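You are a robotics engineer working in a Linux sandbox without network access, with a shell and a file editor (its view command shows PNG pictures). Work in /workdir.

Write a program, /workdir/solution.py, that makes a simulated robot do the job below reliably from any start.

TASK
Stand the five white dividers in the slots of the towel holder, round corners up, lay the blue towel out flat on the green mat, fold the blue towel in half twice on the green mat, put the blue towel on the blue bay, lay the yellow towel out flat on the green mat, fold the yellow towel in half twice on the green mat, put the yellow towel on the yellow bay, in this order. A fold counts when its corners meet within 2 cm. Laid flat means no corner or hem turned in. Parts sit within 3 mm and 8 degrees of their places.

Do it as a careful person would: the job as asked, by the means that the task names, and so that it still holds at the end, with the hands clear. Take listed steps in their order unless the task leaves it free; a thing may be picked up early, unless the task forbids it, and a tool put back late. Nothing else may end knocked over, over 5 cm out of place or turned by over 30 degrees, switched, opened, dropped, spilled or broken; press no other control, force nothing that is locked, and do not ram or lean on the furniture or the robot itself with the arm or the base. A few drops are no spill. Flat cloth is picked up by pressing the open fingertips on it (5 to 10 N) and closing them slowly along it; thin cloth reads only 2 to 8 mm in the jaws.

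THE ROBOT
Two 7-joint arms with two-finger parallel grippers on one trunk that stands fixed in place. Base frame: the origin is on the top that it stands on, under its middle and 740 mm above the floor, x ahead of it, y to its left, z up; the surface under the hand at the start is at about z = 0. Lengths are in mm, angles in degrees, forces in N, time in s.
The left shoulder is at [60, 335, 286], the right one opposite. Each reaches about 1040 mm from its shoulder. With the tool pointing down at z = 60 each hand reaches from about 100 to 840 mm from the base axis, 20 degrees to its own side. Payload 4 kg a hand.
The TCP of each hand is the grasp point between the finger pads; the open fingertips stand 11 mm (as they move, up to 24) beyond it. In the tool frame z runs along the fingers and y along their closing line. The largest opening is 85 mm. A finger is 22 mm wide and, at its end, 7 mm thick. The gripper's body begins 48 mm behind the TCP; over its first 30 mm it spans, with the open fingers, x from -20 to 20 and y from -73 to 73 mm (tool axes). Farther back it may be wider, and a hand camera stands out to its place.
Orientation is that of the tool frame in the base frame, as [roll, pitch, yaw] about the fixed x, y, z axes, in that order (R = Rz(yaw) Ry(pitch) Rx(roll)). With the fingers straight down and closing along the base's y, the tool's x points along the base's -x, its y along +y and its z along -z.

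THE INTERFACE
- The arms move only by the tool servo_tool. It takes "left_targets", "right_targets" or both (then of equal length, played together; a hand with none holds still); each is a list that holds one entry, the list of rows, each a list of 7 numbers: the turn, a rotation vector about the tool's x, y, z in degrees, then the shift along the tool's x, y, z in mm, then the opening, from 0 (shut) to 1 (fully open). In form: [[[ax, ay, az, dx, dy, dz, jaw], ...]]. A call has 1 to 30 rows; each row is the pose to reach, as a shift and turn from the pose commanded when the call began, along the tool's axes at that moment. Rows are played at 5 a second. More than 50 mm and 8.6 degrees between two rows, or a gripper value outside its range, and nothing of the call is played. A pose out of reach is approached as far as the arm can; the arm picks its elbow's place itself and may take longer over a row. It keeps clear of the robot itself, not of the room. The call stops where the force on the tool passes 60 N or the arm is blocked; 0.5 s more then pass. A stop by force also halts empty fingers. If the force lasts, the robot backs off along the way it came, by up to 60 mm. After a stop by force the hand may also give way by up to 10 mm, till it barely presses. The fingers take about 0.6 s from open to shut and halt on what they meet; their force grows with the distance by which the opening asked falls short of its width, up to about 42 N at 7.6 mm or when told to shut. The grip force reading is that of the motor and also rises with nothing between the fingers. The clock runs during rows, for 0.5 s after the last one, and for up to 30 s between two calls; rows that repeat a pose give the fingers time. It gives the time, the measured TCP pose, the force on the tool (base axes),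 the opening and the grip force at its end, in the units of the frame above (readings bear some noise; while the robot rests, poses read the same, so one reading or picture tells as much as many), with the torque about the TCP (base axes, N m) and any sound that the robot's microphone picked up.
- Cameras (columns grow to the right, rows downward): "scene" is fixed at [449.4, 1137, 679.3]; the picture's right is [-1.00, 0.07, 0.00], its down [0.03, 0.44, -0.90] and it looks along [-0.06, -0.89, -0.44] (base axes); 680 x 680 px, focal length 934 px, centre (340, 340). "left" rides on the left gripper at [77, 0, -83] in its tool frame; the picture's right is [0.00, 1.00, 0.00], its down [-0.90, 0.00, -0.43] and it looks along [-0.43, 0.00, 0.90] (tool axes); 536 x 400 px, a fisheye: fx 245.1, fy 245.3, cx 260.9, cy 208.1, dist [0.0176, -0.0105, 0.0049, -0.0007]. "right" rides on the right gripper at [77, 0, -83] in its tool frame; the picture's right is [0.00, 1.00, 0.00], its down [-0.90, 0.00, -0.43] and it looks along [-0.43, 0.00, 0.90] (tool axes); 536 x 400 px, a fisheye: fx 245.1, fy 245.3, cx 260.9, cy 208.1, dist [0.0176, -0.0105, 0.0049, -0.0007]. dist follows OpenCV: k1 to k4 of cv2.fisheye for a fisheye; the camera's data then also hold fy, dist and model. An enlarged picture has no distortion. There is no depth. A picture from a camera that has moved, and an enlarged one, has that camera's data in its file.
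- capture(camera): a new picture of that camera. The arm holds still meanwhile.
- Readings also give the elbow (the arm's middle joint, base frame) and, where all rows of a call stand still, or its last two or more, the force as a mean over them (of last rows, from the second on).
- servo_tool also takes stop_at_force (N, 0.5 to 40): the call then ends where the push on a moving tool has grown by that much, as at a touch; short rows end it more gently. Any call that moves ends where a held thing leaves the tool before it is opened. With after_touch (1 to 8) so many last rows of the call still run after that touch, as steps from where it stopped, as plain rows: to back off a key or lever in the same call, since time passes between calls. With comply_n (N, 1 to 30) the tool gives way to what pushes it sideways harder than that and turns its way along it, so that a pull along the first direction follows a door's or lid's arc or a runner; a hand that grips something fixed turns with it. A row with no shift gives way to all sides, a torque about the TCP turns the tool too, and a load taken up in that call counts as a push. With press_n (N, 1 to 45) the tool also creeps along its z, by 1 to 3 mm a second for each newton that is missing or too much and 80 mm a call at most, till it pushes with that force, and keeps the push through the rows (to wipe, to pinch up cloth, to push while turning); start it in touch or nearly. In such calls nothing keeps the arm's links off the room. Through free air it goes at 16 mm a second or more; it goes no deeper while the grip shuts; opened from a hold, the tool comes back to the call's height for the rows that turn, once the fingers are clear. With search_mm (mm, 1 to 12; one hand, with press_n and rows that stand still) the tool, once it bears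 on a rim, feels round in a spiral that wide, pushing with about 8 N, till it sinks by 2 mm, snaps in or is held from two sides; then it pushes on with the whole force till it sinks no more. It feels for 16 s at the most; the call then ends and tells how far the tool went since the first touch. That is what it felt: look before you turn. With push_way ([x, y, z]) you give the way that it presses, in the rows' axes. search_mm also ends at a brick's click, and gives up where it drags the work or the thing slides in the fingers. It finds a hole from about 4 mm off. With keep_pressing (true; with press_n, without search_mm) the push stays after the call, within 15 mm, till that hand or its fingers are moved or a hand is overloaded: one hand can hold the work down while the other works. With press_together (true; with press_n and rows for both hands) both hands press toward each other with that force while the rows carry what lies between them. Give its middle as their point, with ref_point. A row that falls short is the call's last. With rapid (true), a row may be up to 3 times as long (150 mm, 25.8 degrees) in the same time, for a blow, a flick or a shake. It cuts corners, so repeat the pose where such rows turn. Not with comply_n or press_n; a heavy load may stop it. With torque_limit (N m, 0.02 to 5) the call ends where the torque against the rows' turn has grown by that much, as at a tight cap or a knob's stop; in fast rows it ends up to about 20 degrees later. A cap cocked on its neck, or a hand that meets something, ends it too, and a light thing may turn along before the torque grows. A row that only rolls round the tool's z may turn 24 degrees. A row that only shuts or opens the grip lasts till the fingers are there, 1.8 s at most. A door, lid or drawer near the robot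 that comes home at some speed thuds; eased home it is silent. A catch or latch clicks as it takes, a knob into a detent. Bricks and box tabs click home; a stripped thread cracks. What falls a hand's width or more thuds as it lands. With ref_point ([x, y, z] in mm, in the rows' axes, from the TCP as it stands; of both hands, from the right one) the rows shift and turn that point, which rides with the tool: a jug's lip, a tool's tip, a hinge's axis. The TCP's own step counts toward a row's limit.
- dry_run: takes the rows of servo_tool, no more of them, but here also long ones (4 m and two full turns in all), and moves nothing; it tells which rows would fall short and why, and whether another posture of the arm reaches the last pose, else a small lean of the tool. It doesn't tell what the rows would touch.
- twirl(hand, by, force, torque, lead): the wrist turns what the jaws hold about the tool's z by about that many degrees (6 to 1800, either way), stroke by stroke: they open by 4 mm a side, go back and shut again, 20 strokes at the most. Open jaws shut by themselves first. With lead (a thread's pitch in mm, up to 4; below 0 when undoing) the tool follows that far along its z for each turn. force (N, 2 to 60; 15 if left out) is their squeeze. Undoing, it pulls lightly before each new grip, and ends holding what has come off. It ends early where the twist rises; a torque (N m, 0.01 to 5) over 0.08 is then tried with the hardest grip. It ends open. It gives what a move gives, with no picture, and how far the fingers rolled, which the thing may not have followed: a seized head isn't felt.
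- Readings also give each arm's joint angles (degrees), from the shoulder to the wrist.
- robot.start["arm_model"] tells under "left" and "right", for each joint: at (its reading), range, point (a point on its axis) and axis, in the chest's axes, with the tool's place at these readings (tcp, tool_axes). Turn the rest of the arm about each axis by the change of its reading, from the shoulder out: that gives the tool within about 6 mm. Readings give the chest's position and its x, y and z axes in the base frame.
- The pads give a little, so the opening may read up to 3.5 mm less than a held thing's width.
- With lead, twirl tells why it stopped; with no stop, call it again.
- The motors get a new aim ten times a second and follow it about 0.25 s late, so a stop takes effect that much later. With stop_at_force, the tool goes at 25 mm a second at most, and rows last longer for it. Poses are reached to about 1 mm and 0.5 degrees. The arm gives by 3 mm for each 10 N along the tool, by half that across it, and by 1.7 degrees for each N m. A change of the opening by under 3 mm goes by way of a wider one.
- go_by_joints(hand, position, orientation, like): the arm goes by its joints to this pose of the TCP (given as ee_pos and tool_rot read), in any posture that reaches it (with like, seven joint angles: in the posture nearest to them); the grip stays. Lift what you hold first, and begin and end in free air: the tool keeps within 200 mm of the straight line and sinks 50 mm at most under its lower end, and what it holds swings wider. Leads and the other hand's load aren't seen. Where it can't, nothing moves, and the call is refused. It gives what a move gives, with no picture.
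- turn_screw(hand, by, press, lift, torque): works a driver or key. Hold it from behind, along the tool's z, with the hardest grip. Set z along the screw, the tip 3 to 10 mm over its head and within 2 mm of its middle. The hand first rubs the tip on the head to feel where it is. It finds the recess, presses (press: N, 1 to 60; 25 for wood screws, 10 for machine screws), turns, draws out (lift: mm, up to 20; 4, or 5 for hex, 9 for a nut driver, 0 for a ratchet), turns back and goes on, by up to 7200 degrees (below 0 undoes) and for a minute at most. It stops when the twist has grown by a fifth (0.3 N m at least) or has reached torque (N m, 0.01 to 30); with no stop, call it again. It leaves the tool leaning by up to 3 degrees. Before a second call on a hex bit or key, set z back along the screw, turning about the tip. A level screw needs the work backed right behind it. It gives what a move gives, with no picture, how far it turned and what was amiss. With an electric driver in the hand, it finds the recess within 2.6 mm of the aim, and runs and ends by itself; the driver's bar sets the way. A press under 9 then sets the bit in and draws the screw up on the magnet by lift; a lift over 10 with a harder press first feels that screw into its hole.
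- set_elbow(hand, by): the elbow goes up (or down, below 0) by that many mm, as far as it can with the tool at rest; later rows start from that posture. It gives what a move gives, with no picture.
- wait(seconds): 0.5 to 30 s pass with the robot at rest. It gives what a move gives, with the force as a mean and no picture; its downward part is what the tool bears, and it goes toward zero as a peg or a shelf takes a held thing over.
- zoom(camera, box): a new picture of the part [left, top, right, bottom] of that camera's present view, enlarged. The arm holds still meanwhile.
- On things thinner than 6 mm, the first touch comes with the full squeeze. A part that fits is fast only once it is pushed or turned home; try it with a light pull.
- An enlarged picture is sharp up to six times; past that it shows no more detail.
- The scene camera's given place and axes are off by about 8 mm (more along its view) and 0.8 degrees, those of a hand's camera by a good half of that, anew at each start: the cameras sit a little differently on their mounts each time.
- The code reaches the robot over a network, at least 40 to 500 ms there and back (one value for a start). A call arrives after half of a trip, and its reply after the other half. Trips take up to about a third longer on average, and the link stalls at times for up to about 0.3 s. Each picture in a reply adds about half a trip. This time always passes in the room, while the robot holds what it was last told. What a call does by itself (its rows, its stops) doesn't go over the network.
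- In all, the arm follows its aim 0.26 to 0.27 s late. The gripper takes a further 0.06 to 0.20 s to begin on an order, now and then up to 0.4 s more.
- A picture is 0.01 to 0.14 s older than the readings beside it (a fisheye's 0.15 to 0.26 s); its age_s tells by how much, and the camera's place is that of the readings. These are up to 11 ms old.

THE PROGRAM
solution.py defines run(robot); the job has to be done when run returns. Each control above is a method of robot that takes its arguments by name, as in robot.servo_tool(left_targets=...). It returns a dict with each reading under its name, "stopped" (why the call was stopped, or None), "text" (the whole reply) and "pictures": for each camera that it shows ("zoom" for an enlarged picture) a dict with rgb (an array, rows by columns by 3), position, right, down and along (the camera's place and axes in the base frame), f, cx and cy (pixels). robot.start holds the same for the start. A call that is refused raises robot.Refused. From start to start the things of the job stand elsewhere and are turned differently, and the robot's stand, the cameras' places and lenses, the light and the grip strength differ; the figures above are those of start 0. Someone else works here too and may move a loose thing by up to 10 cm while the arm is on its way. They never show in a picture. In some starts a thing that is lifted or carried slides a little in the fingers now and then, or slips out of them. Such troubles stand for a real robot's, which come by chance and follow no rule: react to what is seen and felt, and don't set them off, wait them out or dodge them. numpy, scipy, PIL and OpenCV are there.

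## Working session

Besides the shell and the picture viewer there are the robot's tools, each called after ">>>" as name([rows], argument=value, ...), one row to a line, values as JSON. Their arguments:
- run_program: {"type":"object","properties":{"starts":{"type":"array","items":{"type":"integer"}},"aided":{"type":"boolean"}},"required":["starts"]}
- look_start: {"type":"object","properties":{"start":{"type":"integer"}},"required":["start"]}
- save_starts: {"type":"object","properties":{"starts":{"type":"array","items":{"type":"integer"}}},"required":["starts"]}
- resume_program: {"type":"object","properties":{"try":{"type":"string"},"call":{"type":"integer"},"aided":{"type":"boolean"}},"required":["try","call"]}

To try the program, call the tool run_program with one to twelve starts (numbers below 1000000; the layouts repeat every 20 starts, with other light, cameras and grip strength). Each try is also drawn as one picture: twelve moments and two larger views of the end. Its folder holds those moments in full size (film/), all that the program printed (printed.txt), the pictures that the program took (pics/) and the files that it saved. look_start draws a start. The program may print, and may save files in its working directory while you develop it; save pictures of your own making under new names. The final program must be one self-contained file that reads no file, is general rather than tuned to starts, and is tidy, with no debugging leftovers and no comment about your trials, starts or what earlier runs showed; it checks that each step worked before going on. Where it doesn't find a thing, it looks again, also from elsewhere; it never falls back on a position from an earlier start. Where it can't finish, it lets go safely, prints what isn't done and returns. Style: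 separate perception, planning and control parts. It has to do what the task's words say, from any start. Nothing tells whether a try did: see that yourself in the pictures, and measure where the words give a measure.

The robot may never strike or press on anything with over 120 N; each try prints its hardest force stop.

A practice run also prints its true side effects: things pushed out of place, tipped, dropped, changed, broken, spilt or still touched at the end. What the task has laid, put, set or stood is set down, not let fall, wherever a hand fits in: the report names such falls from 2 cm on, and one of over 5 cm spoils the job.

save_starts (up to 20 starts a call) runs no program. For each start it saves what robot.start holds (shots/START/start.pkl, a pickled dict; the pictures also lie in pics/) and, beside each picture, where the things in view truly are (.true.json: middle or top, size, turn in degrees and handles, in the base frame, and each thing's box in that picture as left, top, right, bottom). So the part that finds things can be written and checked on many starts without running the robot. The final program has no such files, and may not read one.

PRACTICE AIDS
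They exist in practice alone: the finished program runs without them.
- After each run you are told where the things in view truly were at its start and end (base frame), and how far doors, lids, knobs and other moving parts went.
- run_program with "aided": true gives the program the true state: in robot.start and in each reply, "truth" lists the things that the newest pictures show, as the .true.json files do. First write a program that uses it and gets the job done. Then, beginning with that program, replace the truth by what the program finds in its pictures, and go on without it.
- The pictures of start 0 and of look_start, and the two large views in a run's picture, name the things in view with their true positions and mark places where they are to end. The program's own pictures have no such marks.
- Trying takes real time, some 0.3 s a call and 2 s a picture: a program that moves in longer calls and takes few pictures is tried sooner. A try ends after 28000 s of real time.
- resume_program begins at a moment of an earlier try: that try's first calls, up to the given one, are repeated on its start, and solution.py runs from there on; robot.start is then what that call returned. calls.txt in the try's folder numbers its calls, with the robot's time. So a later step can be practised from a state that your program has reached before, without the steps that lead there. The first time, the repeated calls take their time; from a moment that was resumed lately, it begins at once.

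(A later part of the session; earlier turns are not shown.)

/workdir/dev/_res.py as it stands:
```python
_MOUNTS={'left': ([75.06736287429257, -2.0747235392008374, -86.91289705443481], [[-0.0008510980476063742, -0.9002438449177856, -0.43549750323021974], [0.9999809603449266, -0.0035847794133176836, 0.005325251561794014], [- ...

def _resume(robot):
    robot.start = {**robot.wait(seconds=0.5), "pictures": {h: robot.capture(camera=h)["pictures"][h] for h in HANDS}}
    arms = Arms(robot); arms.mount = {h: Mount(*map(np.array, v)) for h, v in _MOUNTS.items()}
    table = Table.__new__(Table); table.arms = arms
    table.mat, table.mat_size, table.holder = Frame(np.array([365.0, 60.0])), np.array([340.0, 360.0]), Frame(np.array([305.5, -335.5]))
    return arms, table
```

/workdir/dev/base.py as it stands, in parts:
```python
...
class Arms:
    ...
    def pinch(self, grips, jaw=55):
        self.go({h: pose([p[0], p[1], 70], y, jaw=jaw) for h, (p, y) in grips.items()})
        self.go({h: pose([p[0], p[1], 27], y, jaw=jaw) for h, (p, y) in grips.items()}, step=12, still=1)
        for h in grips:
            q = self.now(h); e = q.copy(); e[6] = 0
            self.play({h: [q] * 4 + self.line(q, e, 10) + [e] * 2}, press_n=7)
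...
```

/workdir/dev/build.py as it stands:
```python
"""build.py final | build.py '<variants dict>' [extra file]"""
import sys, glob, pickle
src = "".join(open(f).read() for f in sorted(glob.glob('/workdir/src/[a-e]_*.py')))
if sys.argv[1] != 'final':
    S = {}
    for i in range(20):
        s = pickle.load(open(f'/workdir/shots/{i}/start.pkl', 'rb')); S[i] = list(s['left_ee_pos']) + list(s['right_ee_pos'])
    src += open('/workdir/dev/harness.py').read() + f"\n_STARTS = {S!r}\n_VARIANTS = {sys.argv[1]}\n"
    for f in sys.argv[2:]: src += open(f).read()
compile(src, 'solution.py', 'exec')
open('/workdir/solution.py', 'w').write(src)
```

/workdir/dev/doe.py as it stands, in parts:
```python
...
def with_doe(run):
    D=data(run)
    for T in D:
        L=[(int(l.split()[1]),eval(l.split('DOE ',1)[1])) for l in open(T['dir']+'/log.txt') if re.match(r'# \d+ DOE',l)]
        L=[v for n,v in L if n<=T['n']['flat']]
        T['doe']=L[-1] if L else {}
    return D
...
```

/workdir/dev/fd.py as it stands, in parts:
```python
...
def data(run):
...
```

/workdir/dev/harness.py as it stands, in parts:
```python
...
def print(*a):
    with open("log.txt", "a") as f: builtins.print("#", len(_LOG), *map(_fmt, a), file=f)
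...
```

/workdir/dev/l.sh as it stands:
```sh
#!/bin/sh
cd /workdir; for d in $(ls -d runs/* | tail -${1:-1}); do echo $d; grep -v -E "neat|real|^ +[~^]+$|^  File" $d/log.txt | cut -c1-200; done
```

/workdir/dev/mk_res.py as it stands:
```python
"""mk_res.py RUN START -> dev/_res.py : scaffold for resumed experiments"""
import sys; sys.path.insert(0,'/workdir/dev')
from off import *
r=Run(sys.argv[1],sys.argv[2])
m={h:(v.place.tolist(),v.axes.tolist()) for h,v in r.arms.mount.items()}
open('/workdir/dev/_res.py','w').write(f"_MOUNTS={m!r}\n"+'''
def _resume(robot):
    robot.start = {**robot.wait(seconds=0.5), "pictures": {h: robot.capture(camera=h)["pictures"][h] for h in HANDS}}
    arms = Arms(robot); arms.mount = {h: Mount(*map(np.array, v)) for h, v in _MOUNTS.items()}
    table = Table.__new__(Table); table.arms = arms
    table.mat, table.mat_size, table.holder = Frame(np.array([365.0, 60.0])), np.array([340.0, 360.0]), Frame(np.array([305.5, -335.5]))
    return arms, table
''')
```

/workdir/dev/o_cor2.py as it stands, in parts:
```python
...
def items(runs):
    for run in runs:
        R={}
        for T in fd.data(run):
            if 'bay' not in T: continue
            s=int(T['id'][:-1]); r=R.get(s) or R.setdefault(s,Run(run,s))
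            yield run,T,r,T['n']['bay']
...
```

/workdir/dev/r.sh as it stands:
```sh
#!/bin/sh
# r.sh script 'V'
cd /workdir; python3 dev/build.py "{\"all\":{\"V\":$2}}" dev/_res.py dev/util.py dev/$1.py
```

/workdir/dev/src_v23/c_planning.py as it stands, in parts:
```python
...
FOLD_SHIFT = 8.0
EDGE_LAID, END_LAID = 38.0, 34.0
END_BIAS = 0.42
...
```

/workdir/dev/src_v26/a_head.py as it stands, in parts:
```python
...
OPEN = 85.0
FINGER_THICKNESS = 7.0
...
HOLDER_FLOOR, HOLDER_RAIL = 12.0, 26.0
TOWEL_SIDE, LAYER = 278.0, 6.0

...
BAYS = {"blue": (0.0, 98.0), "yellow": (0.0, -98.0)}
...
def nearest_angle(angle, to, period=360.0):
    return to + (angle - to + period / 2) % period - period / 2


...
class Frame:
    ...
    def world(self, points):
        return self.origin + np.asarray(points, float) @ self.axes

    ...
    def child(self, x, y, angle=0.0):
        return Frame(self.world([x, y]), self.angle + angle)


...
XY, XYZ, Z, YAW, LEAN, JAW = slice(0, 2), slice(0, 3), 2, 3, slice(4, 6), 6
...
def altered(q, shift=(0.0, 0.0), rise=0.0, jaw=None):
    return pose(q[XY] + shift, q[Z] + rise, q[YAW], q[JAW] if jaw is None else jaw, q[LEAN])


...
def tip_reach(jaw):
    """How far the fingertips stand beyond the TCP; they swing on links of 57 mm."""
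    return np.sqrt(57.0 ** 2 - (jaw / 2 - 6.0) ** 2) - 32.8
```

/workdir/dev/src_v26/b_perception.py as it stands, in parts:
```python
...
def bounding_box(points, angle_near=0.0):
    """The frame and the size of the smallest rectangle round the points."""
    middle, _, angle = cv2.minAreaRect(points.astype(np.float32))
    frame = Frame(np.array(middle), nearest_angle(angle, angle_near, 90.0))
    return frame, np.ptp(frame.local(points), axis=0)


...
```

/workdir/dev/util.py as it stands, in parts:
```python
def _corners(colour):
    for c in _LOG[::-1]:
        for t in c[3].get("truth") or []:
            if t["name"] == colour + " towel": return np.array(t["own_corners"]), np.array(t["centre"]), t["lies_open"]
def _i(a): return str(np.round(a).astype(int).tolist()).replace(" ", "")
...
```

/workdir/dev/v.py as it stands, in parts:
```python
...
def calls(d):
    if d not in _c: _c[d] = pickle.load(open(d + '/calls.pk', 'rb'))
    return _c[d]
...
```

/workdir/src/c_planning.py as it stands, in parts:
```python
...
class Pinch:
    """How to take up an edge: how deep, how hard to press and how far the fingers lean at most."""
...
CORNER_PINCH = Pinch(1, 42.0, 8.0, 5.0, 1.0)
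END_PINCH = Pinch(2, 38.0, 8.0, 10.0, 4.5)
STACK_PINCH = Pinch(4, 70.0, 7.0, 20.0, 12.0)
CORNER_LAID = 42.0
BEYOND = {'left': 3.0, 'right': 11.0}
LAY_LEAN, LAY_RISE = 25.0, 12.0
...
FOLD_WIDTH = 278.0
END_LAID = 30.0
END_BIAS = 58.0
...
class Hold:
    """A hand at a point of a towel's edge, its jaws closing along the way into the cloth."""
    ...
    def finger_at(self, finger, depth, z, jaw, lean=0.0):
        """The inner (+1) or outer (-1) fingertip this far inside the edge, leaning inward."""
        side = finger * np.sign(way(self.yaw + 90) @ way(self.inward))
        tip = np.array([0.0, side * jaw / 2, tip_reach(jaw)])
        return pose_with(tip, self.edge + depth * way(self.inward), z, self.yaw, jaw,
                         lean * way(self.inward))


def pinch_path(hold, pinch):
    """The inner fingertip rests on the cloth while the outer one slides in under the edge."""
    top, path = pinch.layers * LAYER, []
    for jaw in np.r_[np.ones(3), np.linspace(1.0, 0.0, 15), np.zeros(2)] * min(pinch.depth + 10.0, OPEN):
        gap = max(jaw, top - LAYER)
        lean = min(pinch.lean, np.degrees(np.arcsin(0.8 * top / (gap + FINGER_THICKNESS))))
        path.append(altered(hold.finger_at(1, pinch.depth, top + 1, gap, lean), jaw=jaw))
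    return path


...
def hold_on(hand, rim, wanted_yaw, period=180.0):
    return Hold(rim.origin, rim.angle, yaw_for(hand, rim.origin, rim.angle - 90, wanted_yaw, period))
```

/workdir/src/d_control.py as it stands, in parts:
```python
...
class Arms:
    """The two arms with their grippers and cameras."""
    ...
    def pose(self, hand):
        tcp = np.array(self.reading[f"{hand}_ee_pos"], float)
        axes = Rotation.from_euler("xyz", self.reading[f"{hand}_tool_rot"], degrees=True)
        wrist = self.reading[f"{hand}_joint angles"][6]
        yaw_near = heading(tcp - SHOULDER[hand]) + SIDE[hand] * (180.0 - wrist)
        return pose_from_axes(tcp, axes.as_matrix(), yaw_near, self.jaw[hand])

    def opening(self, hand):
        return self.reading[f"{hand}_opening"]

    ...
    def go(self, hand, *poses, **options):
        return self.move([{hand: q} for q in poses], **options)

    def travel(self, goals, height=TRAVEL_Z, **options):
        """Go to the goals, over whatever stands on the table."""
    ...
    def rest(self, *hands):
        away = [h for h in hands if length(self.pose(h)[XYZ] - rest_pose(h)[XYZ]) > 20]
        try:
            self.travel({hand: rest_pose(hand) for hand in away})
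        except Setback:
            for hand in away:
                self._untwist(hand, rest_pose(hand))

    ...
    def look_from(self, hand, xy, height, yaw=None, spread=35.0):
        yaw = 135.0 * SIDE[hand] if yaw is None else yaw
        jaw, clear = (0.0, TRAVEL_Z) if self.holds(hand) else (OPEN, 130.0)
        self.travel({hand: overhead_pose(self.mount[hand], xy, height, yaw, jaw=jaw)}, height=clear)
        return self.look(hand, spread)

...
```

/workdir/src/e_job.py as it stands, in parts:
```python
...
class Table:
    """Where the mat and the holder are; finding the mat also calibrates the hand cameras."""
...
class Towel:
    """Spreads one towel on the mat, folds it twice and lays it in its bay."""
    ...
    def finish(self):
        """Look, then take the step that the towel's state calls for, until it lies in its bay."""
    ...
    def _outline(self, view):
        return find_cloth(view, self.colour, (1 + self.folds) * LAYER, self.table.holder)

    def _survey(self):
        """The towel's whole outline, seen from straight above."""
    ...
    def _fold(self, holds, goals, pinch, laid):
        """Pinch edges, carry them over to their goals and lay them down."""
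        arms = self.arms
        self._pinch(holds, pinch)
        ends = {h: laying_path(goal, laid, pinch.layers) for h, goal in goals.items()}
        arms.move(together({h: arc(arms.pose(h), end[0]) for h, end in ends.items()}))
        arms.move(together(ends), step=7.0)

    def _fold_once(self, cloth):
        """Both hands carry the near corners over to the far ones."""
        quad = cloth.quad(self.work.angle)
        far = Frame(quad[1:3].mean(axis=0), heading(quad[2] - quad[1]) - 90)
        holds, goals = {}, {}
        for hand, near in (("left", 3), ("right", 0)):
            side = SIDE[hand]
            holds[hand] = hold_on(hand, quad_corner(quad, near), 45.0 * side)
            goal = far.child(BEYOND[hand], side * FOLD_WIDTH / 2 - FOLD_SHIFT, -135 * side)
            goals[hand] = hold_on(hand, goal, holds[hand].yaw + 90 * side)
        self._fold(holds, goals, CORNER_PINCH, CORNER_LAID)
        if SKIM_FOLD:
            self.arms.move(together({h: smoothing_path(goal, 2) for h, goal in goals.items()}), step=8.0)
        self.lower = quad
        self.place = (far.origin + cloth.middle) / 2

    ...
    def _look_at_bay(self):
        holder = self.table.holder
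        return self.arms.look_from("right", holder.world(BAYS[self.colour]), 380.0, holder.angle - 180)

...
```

View /workdir/pics/sheet.jpg

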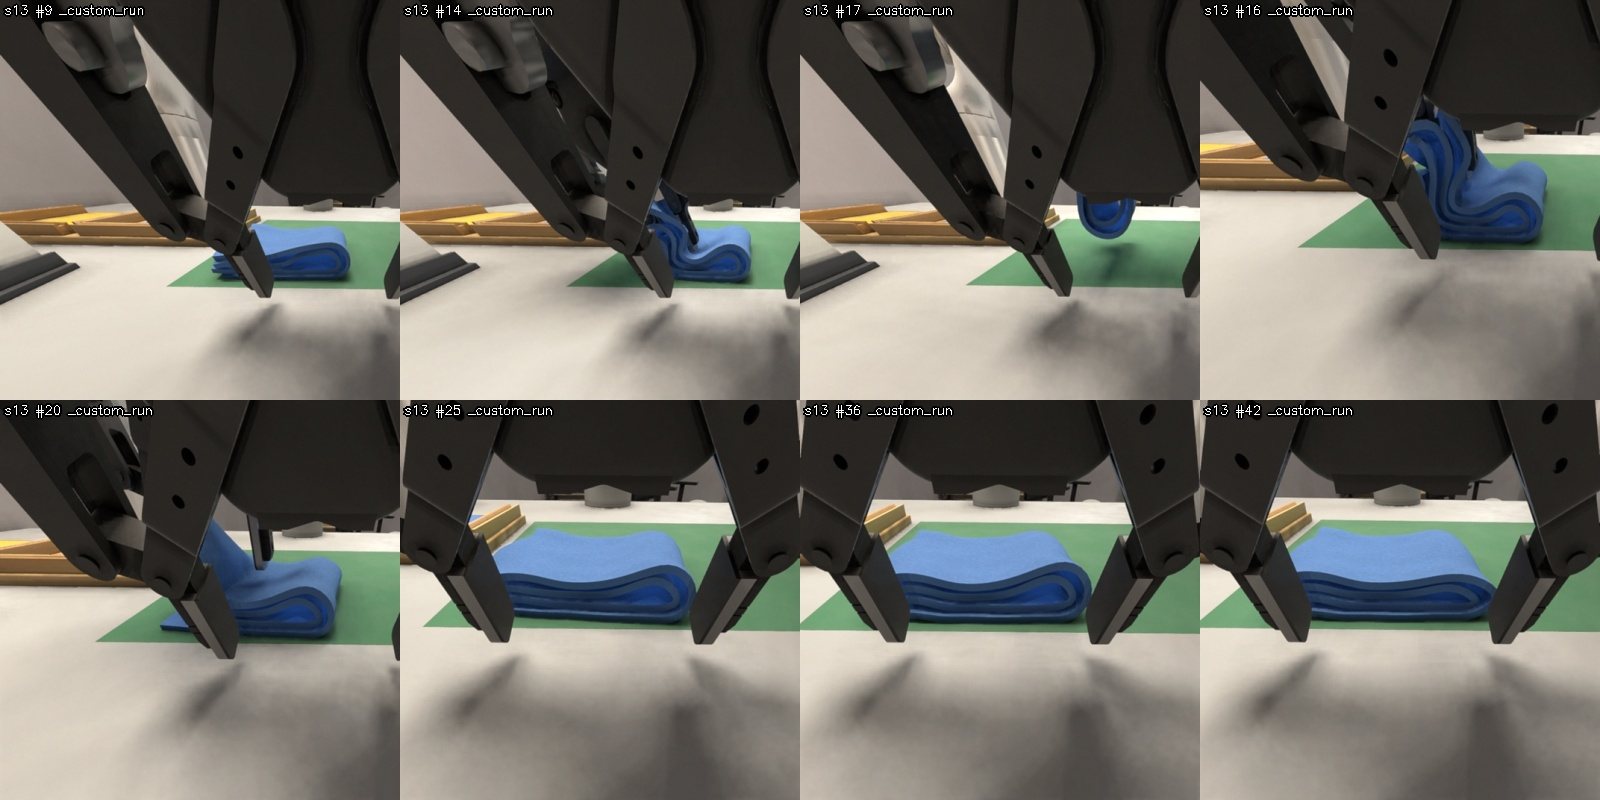

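```bash
cd /workdir; cat > dev/o_f1.py <<'E'
import sys; sys.path.insert(0,'/workdir/dev'); from doe import *
from scipy.spatial.transform import Rotation as Ro
D=[T for T in with_doe(65) if 'half' in T]
X=[]
for T in D:
    log=calls(T['dir'])[0]; a,b=T['n']['flat'],T['n']['half']
    f,h=T['flat'],T['half']
    k=[i for i in range(a,b) if 'press_n' in log[i][2]][0]
    r=log[k][3]; e=log[k+1][3]
    row=[T['par'],*(h[0]-f[0])[:2],*(h[3]-f[3])[:2],*(h[1]-f[0])[:2],*(h[2]-f[3])[:2],np.linalg.norm(f[0]-f[1]),np.linalg.norm(f[3]-f[2]),np.linalg.norm(f[0]-f[3]),np.linalg.norm(f[1]-f[2]),np.linalg.norm(f[0]-f[2])-np.linalg.norm(f[1]-f[3]),r['right_opening'],r['left_opening'],
      *(np.array(r['right_ee_pos'])-f[1]),*(np.array(r['left_ee_pos'])-f[2]),*(np.array(e['right_ee_pos'])-f[0])[:2],*(np.array(e['left_ee_pos'])-f[3])[:2],h[1][2],h[2][2]]
    X.append(row)
X=np.array(X); X=X[X[:,0]==0]
N='par l1x l1y l4x l4y l2x l2y l3x l3y lenR lenL wFar wNear skew oR oL gRx gRy gRz gLx gLy gLz eRx eRy eLx eLy z2 z3'.split()
print(len(X))
for i,n in enumerate(N[1:],1): print(n,'%.1f sd %.1f'%(X[:,i].mean(),X[:,i].std()),' r:',*['%5.2f'%np.corrcoef(X[:,i],X[:,j])[0,1] for j in (5,6,7,8)])
E
python3 dev/o_f1.py
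```

```text
44
l1x 1.2 sd 2.4  r: -0.00 -0.23 -0.46 -0.22
l1y -0.4 sd 1.1  r: -0.24  0.54  0.03 -0.14
l4x -2.9 sd 2.2  r:  0.10 -0.05  0.25  0.34
l4y 1.5 sd 1.3  r: -0.13 -0.21  0.10  0.18
l2x 0.0 sd 3.0  r:  1.00 -0.20  0.38  0.31
l2y -6.4 sd 3.0  r: -0.20  1.00 -0.28 -0.15
l3x 0.3 sd 5.2  r:  0.38 -0.28  1.00  0.48
l3y -12.3 sd 3.3  r:  0.31 -0.15  0.48  1.00
lenR 272.2 sd 2.6  r: -0.04  0.17  0.07 -0.20
lenL 273.8 sd 2.0  r: -0.02 -0.04 -0.25 -0.41
wFar 269.0 sd 2.9  r:  0.06  0.46 -0.04 -0.43
wNear 275.0 sd 1.6  r:  0.07 -0.11 -0.13 -0.11
skew 6.7 sd 4.9  r: -0.01  0.17  0.12 -0.00
oR 4.5 sd 0.8  r:  0.08 -0.16 -0.22  0.02
oL 3.6 sd 0.7  r:  0.30  0.11  0.27  0.13
gRx 29.2 sd 1.1  r:  0.03 -0.08 -0.12 -0.10
gRy 29.7 sd 1.2  r: -0.18 -0.30 -0.17 -0.15
gRz 22.1 sd 2.9  r: -0.33 -0.33 -0.07 -0.12
gLx 28.5 sd 1.0  r:  0.21  0.10 -0.16 -0.13
gLy -29.1 sd 1.1  r: -0.19 -0.17  0.10  0.02
gLz 21.5 sd 2.6  r:  0.32  0.25  0.01 -0.03
eRx -11.9 sd 1.3  r:  0.03 -0.10 -0.10  0.13
eRy 8.8 sd 2.0  r:  0.06  0.44  0.01 -0.29
eLx -19.1 sd 1.4  r:  0.02  0.15  0.29  0.10
eLy -28.4 sd 1.9  r: -0.07 -0.25  0.18  0.39
z2 17.6 sd 4.4  r: -0.25 -0.24 -0.04 -0.12
z3 13.9 sd 4.9  r:  0.49  0.15  0.38  0.28
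```

```bash
cd /workdir; ls -d runs/05[1-5]*; head -5 runs/055*/calls.txt | cut -c1-200; cat runs/055*/printed.txt | head; grep -n "neat 2" runs/050_start13/log.txt; python3 dev/v.py calls 50 13 100 135 | cut -c1-110 | grep -n -E "_survey|_put_away" | head; python3 dev/v.py calls 65 2 70 75
```

```text
runs/051_start13
runs/052_start13
runs/053_start13
runs/054_start13
runs/055_start13
1 3.2 s go_by_joints
2 7.6 s go_by_joints
3 11.3 s servo_tool
4 12.7 s wait
5 13.0 s zoom
13:# 111 neat 2 [1.2 -1.1] [-8.3 -11.0] 95.5
26:# 191 neat 2 [-1.0 7.0] [-2.7 -6.7] 100.4
1:100 servo finish/_survey/look_from/travel  l 11 [394.1  66.4 274.9] F [0.6 2.  1.1] o 85.2
2:101 wait finish/_survey/look_from/look 
3:102 zoom finish/_survey/look_from/look {'camera': 'left'}
10:109 servo finish/_survey/look_from/travel  l 8 [394.   -6.1 213.8] F [ 0.8  0.3 -0.4] o 84.7
11:110 wait finish/_survey/look_from/look 
12:111 zoom finish/_survey/look_from/look {'camera': 'left'}
13:112 servo finish/_put_away/rest/travel  l 11 [459.3 383.5 272.2] F [0.2 0.1 0.5] o 84.7
14:113 servo finish/_put_away/_pinch/travel  r 12 [499.8 -44.   73.9] F [-0.4  0.3  0.5] o 84.3
15:114 servo finish/_put_away/_pinch  r 5 [496.2 -45.9  31.2] F [-0.9  1.6  0.4] o 70.2
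16:115 servo finish/_put_away/_pinch {'press_n': 7.0} r 20 [472.7 -43.4  33.1] F [1.2 2.1 6.2] o 15.1
70 servo _custom_run/fill/_insert/_lower/_feel_in {'stop_at_force': 7.0} r 12 [ 311.3 -530.3   83.5] F [ 0.5 -0.6 -0.1] o 6.0
71 servo _custom_run/fill/_insert/_open/squeeze  r 2 [ 311.2 -530.4   83.6] F [ 0.3 -0.8  0.1] o 25.8
72 servo _custom_run/fill/_in_slot/_look_along/travel  r 4 [ 314.2 -531.3  154.6] F [-0.2  0.2  0.3] o 25.8
73 wait _custom_run/fill/_in_slot/_look_along/look 
74 zoom _custom_run/fill/_in_slot/_look_along/look {'camera': 'right'}
75 servo _custom_run/fill/_press_on  r 3 [ 311.7 -529.5  129.1] F [ 0.  -0.3  0.4] o 0.2
```

```bash
cd /workdir; python3 dev/mk_res.py 50 13; cat > dev/x_feel.py <<'E'
def _probe(arms, hand, xy, yaw, floor, force=3.0, step=4.0):
    low = pose(xy, floor + tip_reach(0.0), yaw, 0.0)
    here = arms.pose(hand)
    arms.go(hand, pose(here[XY], low[Z] + 34, yaw, 0.0), altered(low, rise=34), altered(low, rise=30))
    arms.go(hand, altered(low, rise=-4), step=step, stop_at_force=force)
    q = arms.pose(hand)
    return q[XY], q[Z] - low[Z], arms.reading[f"{hand}_ft_force"][2]
def _custom_run(robot):
    arms, table = _resume(robot)
    towel = Towel(arms, table, "blue"); towel.place = np.array([445.0, 0.0]); towel.folds = 2
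    cloth = towel._survey(); order = np.argsort(_corners("blue")[0][:, 2])
    c = _corners("blue")[0][order]; print(_i(c)); arms.rest("left")
    U = np.array([c[:, 0].max(), c[:, 1].min()])
    arms.travel({"right": pose(U, 80, -180.0, 0.0)})
    for force, step in ((3.0, 4.0),):
      for d in np.arange(-6, 20, 2.0):
        xy, h, f = _probe(arms, "right", U + [-30, d - 7], -180.0, 0.0, force, step); print("y", xy[1] + 7, h, f, arms.reading["clock"])
      for d in np.arange(-6, 12, 2.0):
        xy, h, f = _probe(arms, "right", U + [11 - d, 30], -180.0, 0.0, force, step); print("x", xy[0] - 11, h, f)
    cloth = towel._survey(); print(_i(_corners("blue")[0][order]))
E
sh dev/r.sh x_feel '{}'
```

```text
(no output)
```

>>> resume_program(try="050_start13", call=111, aided=true)

```text
start 13: the program ran to its end; ended at 399 s after 56 calls; force stops 0; side effects: none; picture: runs/066_start13/film.png
truly, at the start (base frame, mm): white divider middle [625.0, -400.0, 44.0], turned 14.0 degrees; white divider middle [615.0, -359.0, 44.0], turned 14.0 degrees; white divider middle [604.0, -319.0, 44.0], turned 14.0 degrees; white divider middle [594.0, -278.0, 44.0], turned 14.0 degrees; white divider middle [583.0, -237.0, 44.0], turned 14.0 degrees; blue towel middle [281.0, 348.0, 23.0], its own corners [[221.0, 386.0, 3.0], [297.0, 330.0, 4.0], [364.0, 234.0, 12.0], [226.0, 411.0, 38.0]], 27% lying open; green mat top [365.0, 60.0, 0.0], turned -90.0 degrees; blue bay top [305.0, -237.0, 12.0], turned -90.0 degrees; yellow towel middle [481.0, 348.0, 23.0], its own corners [[421.0, 386.0, 3.0], [497.0, 330.0, 4.0], [566.0, 236.0, 12.0], [426.0, 409.0, 37.0]], 27% lying open; yellow bay top [305.0, -433.0, 12.0], turned -90.0 degrees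; divider stand middle [604.0, -319.0, 9.0], turned 14.0 degrees; wooden towel holder middle [315.0, -335.0, 13.0], turned -90.0 degrees
truly, at the end (base frame, mm): white divider middle [625.0, -400.0, 44.0], turned 14.0 degrees; white divider middle [615.0, -359.0, 44.0], turned 14.0 degrees; white divider middle [604.0, -319.0, 44.0], turned 14.0 degrees; white divider middle [594.0, -278.0, 44.0], turned 14.0 degrees; white divider middle [583.0, -237.0, 44.0], turned 14.0 degrees; blue towel middle [457.0, -12.0, 13.0], its own corners [[518.0, -75.0, 3.0], [531.0, -70.0, 20.0], [523.0, -76.0, 13.0], [515.0, -82.0, 13.0]], 27% lying open; green mat top [365.0, 60.0, 0.0], turned -90.0 degrees; blue bay top [305.0, -237.0, 12.0], turned -90.0 degrees; yellow towel middle [481.0, 348.0, 23.0], its own corners [[421.0, 386.0, 3.0], [497.0, 330.0, 4.0], [566.0, 236.0, 12.0], [426.0, 409.0, 37.0]], 27% lying open; yellow bay top [305.0, -433.0, 12.0], turned -90.0 degrees; wooden towel holder middle [315.0, -335.0, 13.0], turned -90.0 degrees; divider stand middle [604.0, -319.0, 9.0], turned 14.0 degrees
```

```bash
cd /workdir; sh dev/l.sh; grep real runs/066*/log.txt
```

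```text
runs/066_start13
# 0 variant 19 {'V': {}}
# 6 [[519,-73,3],[519,-80,9],[521,-74,14],[518,-73,21]]
# 10 y -85.3 0.1 0.0 306.1
# 12 y -83.6 0.0 0.8 310.4
# 14 y -82.9 0.1 1.7 314.7
# 16 y -79.1 3.7 1.5 319.0
# 18 y -77.4 5.0 2.2 323.2
# 20 y -76.3 6.1 1.8 327.4
# 22 y -73.2 9.8 3.4 331.3
# 24 y -71.8 11.4 2.3 335.2
# 26 y -69.5 12.0 2.4 339.0
# 28 y -68.5 12.3 2.0 342.8
# 30 y -65.4 13.2 2.2 346.5
# 32 y -63.7 13.4 3.1 350.3
# 34 y -62.4 13.8 2.4 354.0
# 36 x 526.6 0.1 0.7
# 38 x 524.6 0.0 2.2
# 40 x 523.3 9.5 -0.6
# 42 x 520.8 10.3 2.4
# 44 x 520.1 10.6 2.1
# 46 x 516.3 11.7 1.9
# 48 x 515.9 11.9 2.8
# 50 x 512.8 13.1 2.8
# 52 x 511.1 13.4 2.7
# 56 [[518,-75,3],[515,-82,13],[523,-76,13],[531,-70,20]]
# 56 real 191.4
```

```bash
cd /workdir; cat > dev/o_boot.py <<'E'
import sys; sys.path.insert(0,'/workdir/dev'); from doe import *
D=with_doe(65)
def stats(n,a): print(n,len(a),'mean',I(a.mean(0)),'sd',I(a.std(0)))
Q={}
for ed in (32,38,46):
  for par in (0,1):
    q=np.array([rel['quarter'](T['quarter'])-np.array([[0,0],[0,1],[0,1]])*0.7*(T['doe']['END_LAID']-28) for T in D if 'quarter' in T and T['par']==par and T['doe']['edepth']==ed]); stats(f'q{ed} p{par}',q); Q[ed,par]=q
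dl=lambda G:np.array([rel['bay'](T['bay'])-rel['quarter'](T['quarter']) for T in G if 'bay' in T and 'quarter' in T])
G=[T for T in D if T['par']==0 and T['doe']['STACK_BIAS']>-30 and T['doe']['press']==9 and T['doe']['depth']>60]
d=dl(G); stats('carry',d)
for run in (45,50,56,64):
    E=[T for T in data(run) if T['par']==0]; e=dl(E); e=e[np.abs(e).max((1,2))<25]; stats(f'carry {run}',e)
    stats('   q',np.array([rel['quarter'](T['quarter']) for T in E if 'quarter' in T]))
def P(q,d,shift,lim=20):
    a,b,c,e=shift; s=np.array([[a,b],[a+c,-b+e],[c,e]])
    t=(q[:,None]+d[None]+s).reshape(-1,3,2); t=np.concatenate([t*0,t],1)[:,2:]
    sp_=np.linalg.norm(t[:,:,None]-t[:,None],axis=3).max((1,2)); return sp_
from scipy.optimize import minimize
for k,q in Q.items():
    r=minimize(lambda s:np.mean(np.logaddexp(0,(P(q,d,s)-18)/2)),np.zeros(4)); s=P(q,d,r.x); print(k,r.x,'mean %.1f'%s.mean(),[(l,round((s<=l).mean(),2)) for l in (20,22,25)])
E
python3 dev/o_boot.py
```

```text
q32 p0 11 mean -2,-8 -5,-1 -7,3 sd 4,2 4,6 7,8
q32 p1 3 mean -1,-4 -4,-13 -2,2 sd 1,2 7,2 11,1
q38 p0 15 mean -1,-6 -2,-5 -2,3 sd 3,3 7,3 7,6
q38 p1 5 mean 0,-3 2,-14 4,-1 sd 5,2 3,3 5,4
q46 p0 18 mean 3,-7 1,-18 1,-7 sd 3,3 6,3 3,3
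q46 p1 3 mean -2,-6 5,-18 4,-4 sd 6,3 7,2 5,3
carry 11 mean -4,-4 -4,-1 3,1 sd 2,3 2,5 4,5
carry 45 3 mean -13,4 -11,15 10,2 sd 5,4 6,8 6,7
   q 6 mean 5,-2 -2,-10 -4,3 sd 3,3 4,4 8,4
carry 50 6 mean -11,9 -5,10 4,11 sd 8,6 8,10 7,11
   q 9 mean 1,-6 -2,-7 -5,-1 sd 2,3 4,4 4,4
carry 56 14 mean -5,-6 -3,-4 0,-2 sd 2,1 4,3 6,3
   q 14 mean 4,-9 6,-5 -5,-3 sd 4,2 7,4 7,4
carry 64 14 mean -3,-4 -3,1 3,6 sd 4,3 6,4 6,5
   q 18 mean 5,-2 1,-10 2,2 sd 3,3 5,4 4,3
(32, 0) [ 6.4  0.5  3.9 -6.3] mean 17.4 [(20, 0.77), (22, 0.86), (25, 0.94)]
(32, 1) [ 5.8 -5.1  1.7 -4.6] mean 18.7 [(20, 0.64), (22, 0.91), (25, 1.0)]
(38, 0) [ 6.3 -1.4  1.1 -6.1] mean 18.5 [(20, 0.66), (22, 0.79), (25, 0.91)]
(38, 1) [ 5.1 -3.9 -3.5 -1.1] mean 18.5 [(20, 0.69), (22, 0.89), (25, 0.98)]
(46, 0) [ 5.2 -0.7 -0.7  6.7] mean 17.7 [(20, 0.79), (22, 0.92), (25, 0.99)]
(46, 1) [ 5.2 -1.9 -6.8  4.4] mean 18.7 [(20, 0.64), (22, 0.82), (25, 1.0)]
```

```bash
cd /workdir; cat > dev/x_carry3.py <<'E'
def _stack_path(hold, P):
    path = []
    for jaw in np.r_[np.ones(4), np.linspace(1.0, 0.0, P["rows"]), np.zeros(2)] * min(P["depth"] + 10.0, OPEN):
        gap = max(jaw, 18.0)
        lean = min(P["lean"], np.degrees(np.arcsin(P["h"] / (gap + FINGER_THICKNESS))))
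        path.append(altered(hold.finger_at(1, P["depth"], P["h"] + 2, gap, lean), jaw=max(jaw, P["shut"])))
    return path
def _carry(arms, towel, cloth, P, goal_y=-75.0):
    hand, depth, j = "right", P["depth"], P["shut"]
    box, size = bounding_box(cloth.points, 90)
    hold = hold_on(hand, box.child(-size[0] / 2, P["bias"]), -180.0)
    path = _stack_path(hold, P)
    arms.travel({hand: altered(path[0], rise=30)}, height=60.0); arms.go(hand, *path[:2], step=10.0)
    arms.go(hand, *path, press_n=P["press"]); w = arms.opening(hand); zt = arms.pose(hand)[Z] - path[-1][Z] + P["h"] + 2
    hang = size[0] - depth + 25
    goal = Hold(np.array([445.0 - P["bias"], goal_y]), 90.0, -180.0)
    at = lambda x, z, jaw=j, lean=0.0: goal.finger_at(1, x, z, jaw, lean)
    arms.go(hand, hold.finger_at(1, depth + 10, 55, j, P["lean"]), hold.finger_at(1, hang, hang, j), at(140, hang + 25), at(140, hang), step=15.0)
    end = depth - P["drag"]
    arms.go(hand, at(140, hang - 15), at(110, hang - 40), at(end, 30), step=9.0)
    z = P["rz"]
    if z > 25: arms.go(hand, at(end + 4, 32, 50.0), at(end + 4, 32, 50.0), at(end - 30, 38, 50.0), at(end - 30, 70, 50.0), step=5.0)
    else:
        arms.go(hand, at(end, z), altered(at(end, z), jaw=12.0), at(end + 9, z, 18.0), at(end + 9, z, 30.0), at(end + 9, z + 1, 50.0), at(end + 9, z + 1, 70.0), at(end + 9, z + 1, OPEN),
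                at(end + 9, 30, OPEN), at(end - 5, 35, OPEN), at(end - 5, 60, OPEN), step=4.0)
    return w, zt
def _see(arms, towel):
    return towel._outline(arms.look_from("right", np.array([445.0, -5.0]), 260.0, -180.0, 30.0))
_P0 = dict(depth=72, h=12, lean=20, press=9.0, bias=-18, rows=15, shut=0.0, drag=0, rz=32)
def _custom_run(robot):
    arms, table = _resume(robot)
    towel = Towel(arms, table, "blue"); towel.folds = 2
    arms.rest("left"); cloth = _see(arms, towel); order = np.argsort(_corners("blue")[0][:, 2])
    rel = lambda: (lambda c: (c[1:] - c[0])[:, :2])(_corners("blue")[0][order])
    if V.get("curve"):
        arms.go("right", pose([445, -20], 50, -180, 0.0))
        for f in (1.0, 2.0, 4.0, 8.0, 16.0):
            arms.go("right", *[arms.pose("right")] * 6, press_n=f); print("curve", f, arms.pose("right")[Z] - tip_reach(0.0), arms.reading["right_ft_force"][2])
    for var in V["tests"]:
        a = rel(); w = _carry(arms, towel, cloth, {**_P0, **var}); cloth = _see(arms, towel)
        print(var, w, "delta", _i(rel() - a), "now", _i(rel()))
E
sh dev/r.sh x_carry3 '{"curve":1,"tests":[{},{"rz":14},{"rz":14,"h":9,"press":16}]}'
```

```text
(no output)
```

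>>> resume_program(try="050_start13", call=111, aided=true)

```text
start 13: the program ran to its end; ended at 395 s after 42 calls; force stops 0; side effects: none; picture: runs/067_start13/film.png
truly, at the start (base frame, mm): white divider middle [625.0, -400.0, 44.0], turned 14.0 degrees; white divider middle [615.0, -359.0, 44.0], turned 14.0 degrees; white divider middle [604.0, -319.0, 44.0], turned 14.0 degrees; white divider middle [594.0, -278.0, 44.0], turned 14.0 degrees; white divider middle [583.0, -237.0, 44.0], turned 14.0 degrees; blue towel middle [281.0, 348.0, 23.0], its own corners [[221.0, 386.0, 3.0], [297.0, 330.0, 4.0], [364.0, 234.0, 12.0], [226.0, 411.0, 38.0]], 27% lying open; green mat top [365.0, 60.0, 0.0], turned -90.0 degrees; blue bay top [305.0, -237.0, 12.0], turned -90.0 degrees; yellow towel middle [481.0, 348.0, 23.0], its own corners [[421.0, 386.0, 3.0], [497.0, 330.0, 4.0], [566.0, 236.0, 12.0], [426.0, 409.0, 37.0]], 27% lying open; yellow bay top [305.0, -433.0, 12.0], turned -90.0 degrees; divider stand middle [604.0, -319.0, 9.0], turned 14.0 degrees; wooden towel holder middle [315.0, -335.0, 13.0], turned -90.0 degrees
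truly, at the end (base frame, mm): white divider middle [625.0, -400.0, 44.0], turned 14.0 degrees; white divider middle [615.0, -359.0, 44.0], turned 14.0 degrees; white divider middle [604.0, -319.0, 44.0], turned 14.0 degrees; white divider middle [594.0, -278.0, 44.0], turned 14.0 degrees; white divider middle [583.0, -237.0, 44.0], turned 14.0 degrees; blue towel middle [451.0, 3.0, 15.0], its own corners [[517.0, -55.0, 3.0], [503.0, -62.0, 23.0], [507.0, -62.0, 13.0], [505.0, -68.0, 5.0]], 27% lying open; green mat top [365.0, 60.0, 0.0], turned -90.0 degrees; blue bay top [305.0, -237.0, 12.0], turned -90.0 degrees; yellow towel middle [481.0, 348.0, 23.0], its own corners [[421.0, 386.0, 3.0], [497.0, 330.0, 4.0], [566.0, 236.0, 12.0], [426.0, 409.0, 37.0]], 27% lying open; yellow bay top [305.0, -433.0, 12.0], turned -90.0 degrees; wooden towel holder middle [315.0, -335.0, 13.0], turned -90.0 degrees; divider stand middle [604.0, -319.0, 9.0], turned 14.0 degrees
```

```bash
cd /workdir; sh dev/l.sh
```

```text
runs/067_start13
# 0 variant 19 {'V': {'curve': 1, 'tests': [{}, {'rz': 14}, {'rz': 14, 'h': 9, 'press': 16}]}}
# 9 curve 1.0 26.4 0.2
# 10 curve 2.0 22.1 0.0
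# 11 curve 4.0 14.3 2.5
# 12 curve 8.0 11.8 7.3
# 13 curve 16.0 10.2 15.8
# 22 {} [19.7 12.1] delta [[-6,-9],[-6,-9],[-6,-6]] now [[-7,-16],[-5,-10],[-9,-6]]
# 32 {'rz': 14} [18.0 11.7] delta [[-1,6],[-1,5],[-1,1]] now [[-8,-10],[-6,-5],[-10,-5]]
# 42 {'rz': 14, 'h': 9, 'press': 16} [17.7 8.9] delta [[-4,-3],[-4,-2],[-4,-2]] now [[-12,-13],[-10,-7],[-14,-7]]
```

```bash
cd /workdir; python3 - <<'E'
import sys; sys.path.insert(0,'dev'); from ed import *
sub(C,'''    top, path = pinch.layers * LAYER, []
    for jaw in np.r_[np.ones(3), np.linspace(1.0, 0.0, 15), np.zeros(2)] * min(pinch.depth + 10.0, OPEN):
        gap = max(jaw, top - LAYER)
        lean = min(pinch.lean, np.degrees(np.arcsin(0.8 * top / (gap + FINGER_THICKNESS))))
        path.append(altered(hold.finger_at(1, pinch.depth, top + 1, gap, lean), jaw=jaw))''','''    top, path = pinch.layers * PRESSED_LAYER, []
    for jaw in np.r_[np.ones(4), np.linspace(1.0, 0.0, 15), np.zeros(2)] * min(pinch.depth + 10.0, OPEN):
        gap = max(jaw, (pinch.layers - 1) * LAYER)
        lean = min(pinch.lean, np.degrees(np.arcsin(top / (gap + FINGER_THICKNESS))))
        path.append(altered(hold.finger_at(1, pinch.depth, top + 2, gap, lean), jaw=jaw))''',
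 'END_PINCH = Pinch(2, 38.0,','END_PINCH = Pinch(2, 46.0,','END_LAID = 30.0','END_LAID = 38.0',"{'left': 3.0, 'right': 11.0}","{'left': 5.0, 'right': 15.0}")
sub(A,'TOWEL_SIDE, LAYER = 278.0, 6.0','TOWEL_SIDE, LAYER, PRESSED_LAYER = 278.0, 6.0, 2.7')
E
cat > dev/x_doe2.py <<'E'
def _stack_path(hold, P):
    path = []
    for jaw in np.r_[np.ones(4), np.linspace(1.0, 0.0, P["rows"]), np.zeros(2)] * min(P["depth"] + 10.0, OPEN):
        gap = max(jaw, 18.0)
        lean = min(P["lean"], np.degrees(np.arcsin(P["h"] / (gap + FINGER_THICKNESS))))
        path.append(altered(hold.finger_at(1, P["depth"], 14, gap, lean), jaw=max(jaw, P["shut"])))
    return path
def _carry(arms, cloth, P, bay=None):
    hand, depth, j = "right", P["depth"], P["shut"]
    box, size = bounding_box(cloth.points, 90)
    hold = hold_on(hand, box.child(-size[0] / 2, P["bias"]), -180.0)
    path = _stack_path(hold, P)
    arms.travel({hand: altered(path[0], rise=30)}, height=60.0); arms.go(hand, *path[:2], step=10.0)
    arms.go(hand, *path, press_n=P["press"]); w = arms.opening(hand); zt = arms.pose(hand)[Z] - path[-1][Z] + 14
    hang = size[0] - depth + 25
    goal, floor, up = Hold(np.array([445.0 - P["bias"], -78.0]), 90.0, -180.0), 0.0, 25
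    if bay: goal, floor, up = Hold(bay.world([-76.0, P["bias"]]), bay.angle, hold.yaw + nearest_angle(bay.angle - hold.inward, -90.0)), 12.0, 95
    at = lambda x, z, jaw=j, lean=0.0: goal.finger_at(1, x, z + floor, jaw, lean)
    arms.go(hand, hold.finger_at(1, depth + 10, 55, j, P["lean"]), hold.finger_at(1, hang, hang, j), hold.finger_at(1, hang, hang + up + floor, j), *[at(140, hang + up)] * 2, at(140, hang), step=18.0)
    end = depth - P["drag"]
    arms.go(hand, at(140, hang - 15), at(110, hang - 40), at(end, 30), step=9.0)
    z = P["rz"]
    if z > 25: arms.go(hand, at(end + 4, 32, 50.0), at(end + 4, 32, 50.0), at(end - 30, 38, 50.0), at(end - 30, 70, 50.0), step=5.0)
    else:
        arms.go(hand, at(end, z), altered(at(end, z), jaw=12.0), at(end + 9, z, 18.0), at(end + 9, z, 30.0), at(end + 9, z + 1, 50.0), at(end + 9, z + 1, 70.0), at(end + 9, z + 1, OPEN),
                at(end + 9, 30, OPEN), at(end - 5, 35, OPEN), at(end - 5, 60, OPEN), step=4.0)
    return w, zt
def _see(arms, towel):
    return towel._outline(arms.look_from("right", np.array([445.0, -5.0]), 260.0, -180.0, 30.0))
_P0 = dict(depth=72, h=11, lean=20, press=9.0, bias=-18, rows=15, shut=0.0, drag=0, rz=14)
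def _custom_run(robot):
    import random
    rnd = random.Random(str(robot.start["left_ee_pos"]) + str(SEED))
    arms = Arms(robot); table = Table(arms)
    class T(Towel):
        def _fold_once(self, cloth):
            c, mid, _ = _corners(self.colour)
            self.order = [int(((c - mid)[:, :2] @ q).argmax()) for q in ((1, -1), (-1, -1), (-1, 1), (1, 1))]
            super()._fold_once(cloth)
        def _put_away(self, cloth):
            arms.rest("left")
            rel = lambda: (lambda c: (c[1:] - c[0])[:, :2])(_corners(self.colour)[0][self.order])
            for k in range(CARRIES + 1):
                var = {k: rnd.choice(v) for k, v in CDOE.items()}; a = rel()
                last = k == CARRIES or np.abs(a).max() > 28
                w = _carry(arms, cloth, {**_P0, **var}, table.holder.child(*BAYS[self.colour]) if last else None)
                if last: self._look_at_bay()
                else: cloth = _see(arms, self)
                b = rel()[:, ::-1] * [-1, 1] if last else rel()
                print("CARRY", repr(dict(var, k=k, bay=int(last), par=self.order[0] % 2, w=round(float(w[0]), 1), zt=round(float(w[1]), 1), a=a.tolist(), b=b.tolist())))
                if last: return
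    for colour in ("blue", "yellow"):
        var = {k: rnd.choice(v) for k, v in DOE.items()}; g = globals(); g.update(var)
        g["FOLD_PINCH"] = Pinch(1, var.get("cdepth", 42), 8, var.get("clean", 5), 1.0); g["CORNER_LAID"] = var.get("cdepth", 42)
        g["END_PINCH"] = Pinch(2, var.get("edepth", 46), var.get("epress", 8), var.get("elean", 10), 4.5); g["END_LAID"] = var.get("edepth", 46) - ELAID
        print("DOE", repr(var))
        try: T(arms, table, colour).finish()
        except Setback as e: print("Stopping", e); return
E
python3 - <<'E'
import sys; sys.path.insert(0,'/workdir/dev'); from ed import *
sub(J,'self._fold(holds, goals, CORNER_PINCH, CORNER_LAID)','self._fold(holds, goals, FOLD_PINCH, CORNER_LAID)')
sub(C,'END_PINCH = Pinch','FOLD_PINCH = Pinch(1, 42.0, 8.0, 5.0, 1.0)\nEND_PINCH = Pinch')
E
python3 dev/build.py '{"all":{"SEED":2,"ROUNDS":12,"ELAID":8,"CARRIES":3,"DOE":{"cdepth":[42,52],"SKIM_FOLD":[0,1],"edepth":[46,54]},"CDOE":{"depth":[62,74],"press":[9,16],"lean":[12,26],"bias":[-18,0],"rz":[11,15,32],"drag":[0,10]}}}' dev/util.py dev/x_doe2.py
```

```text
(no output)
```

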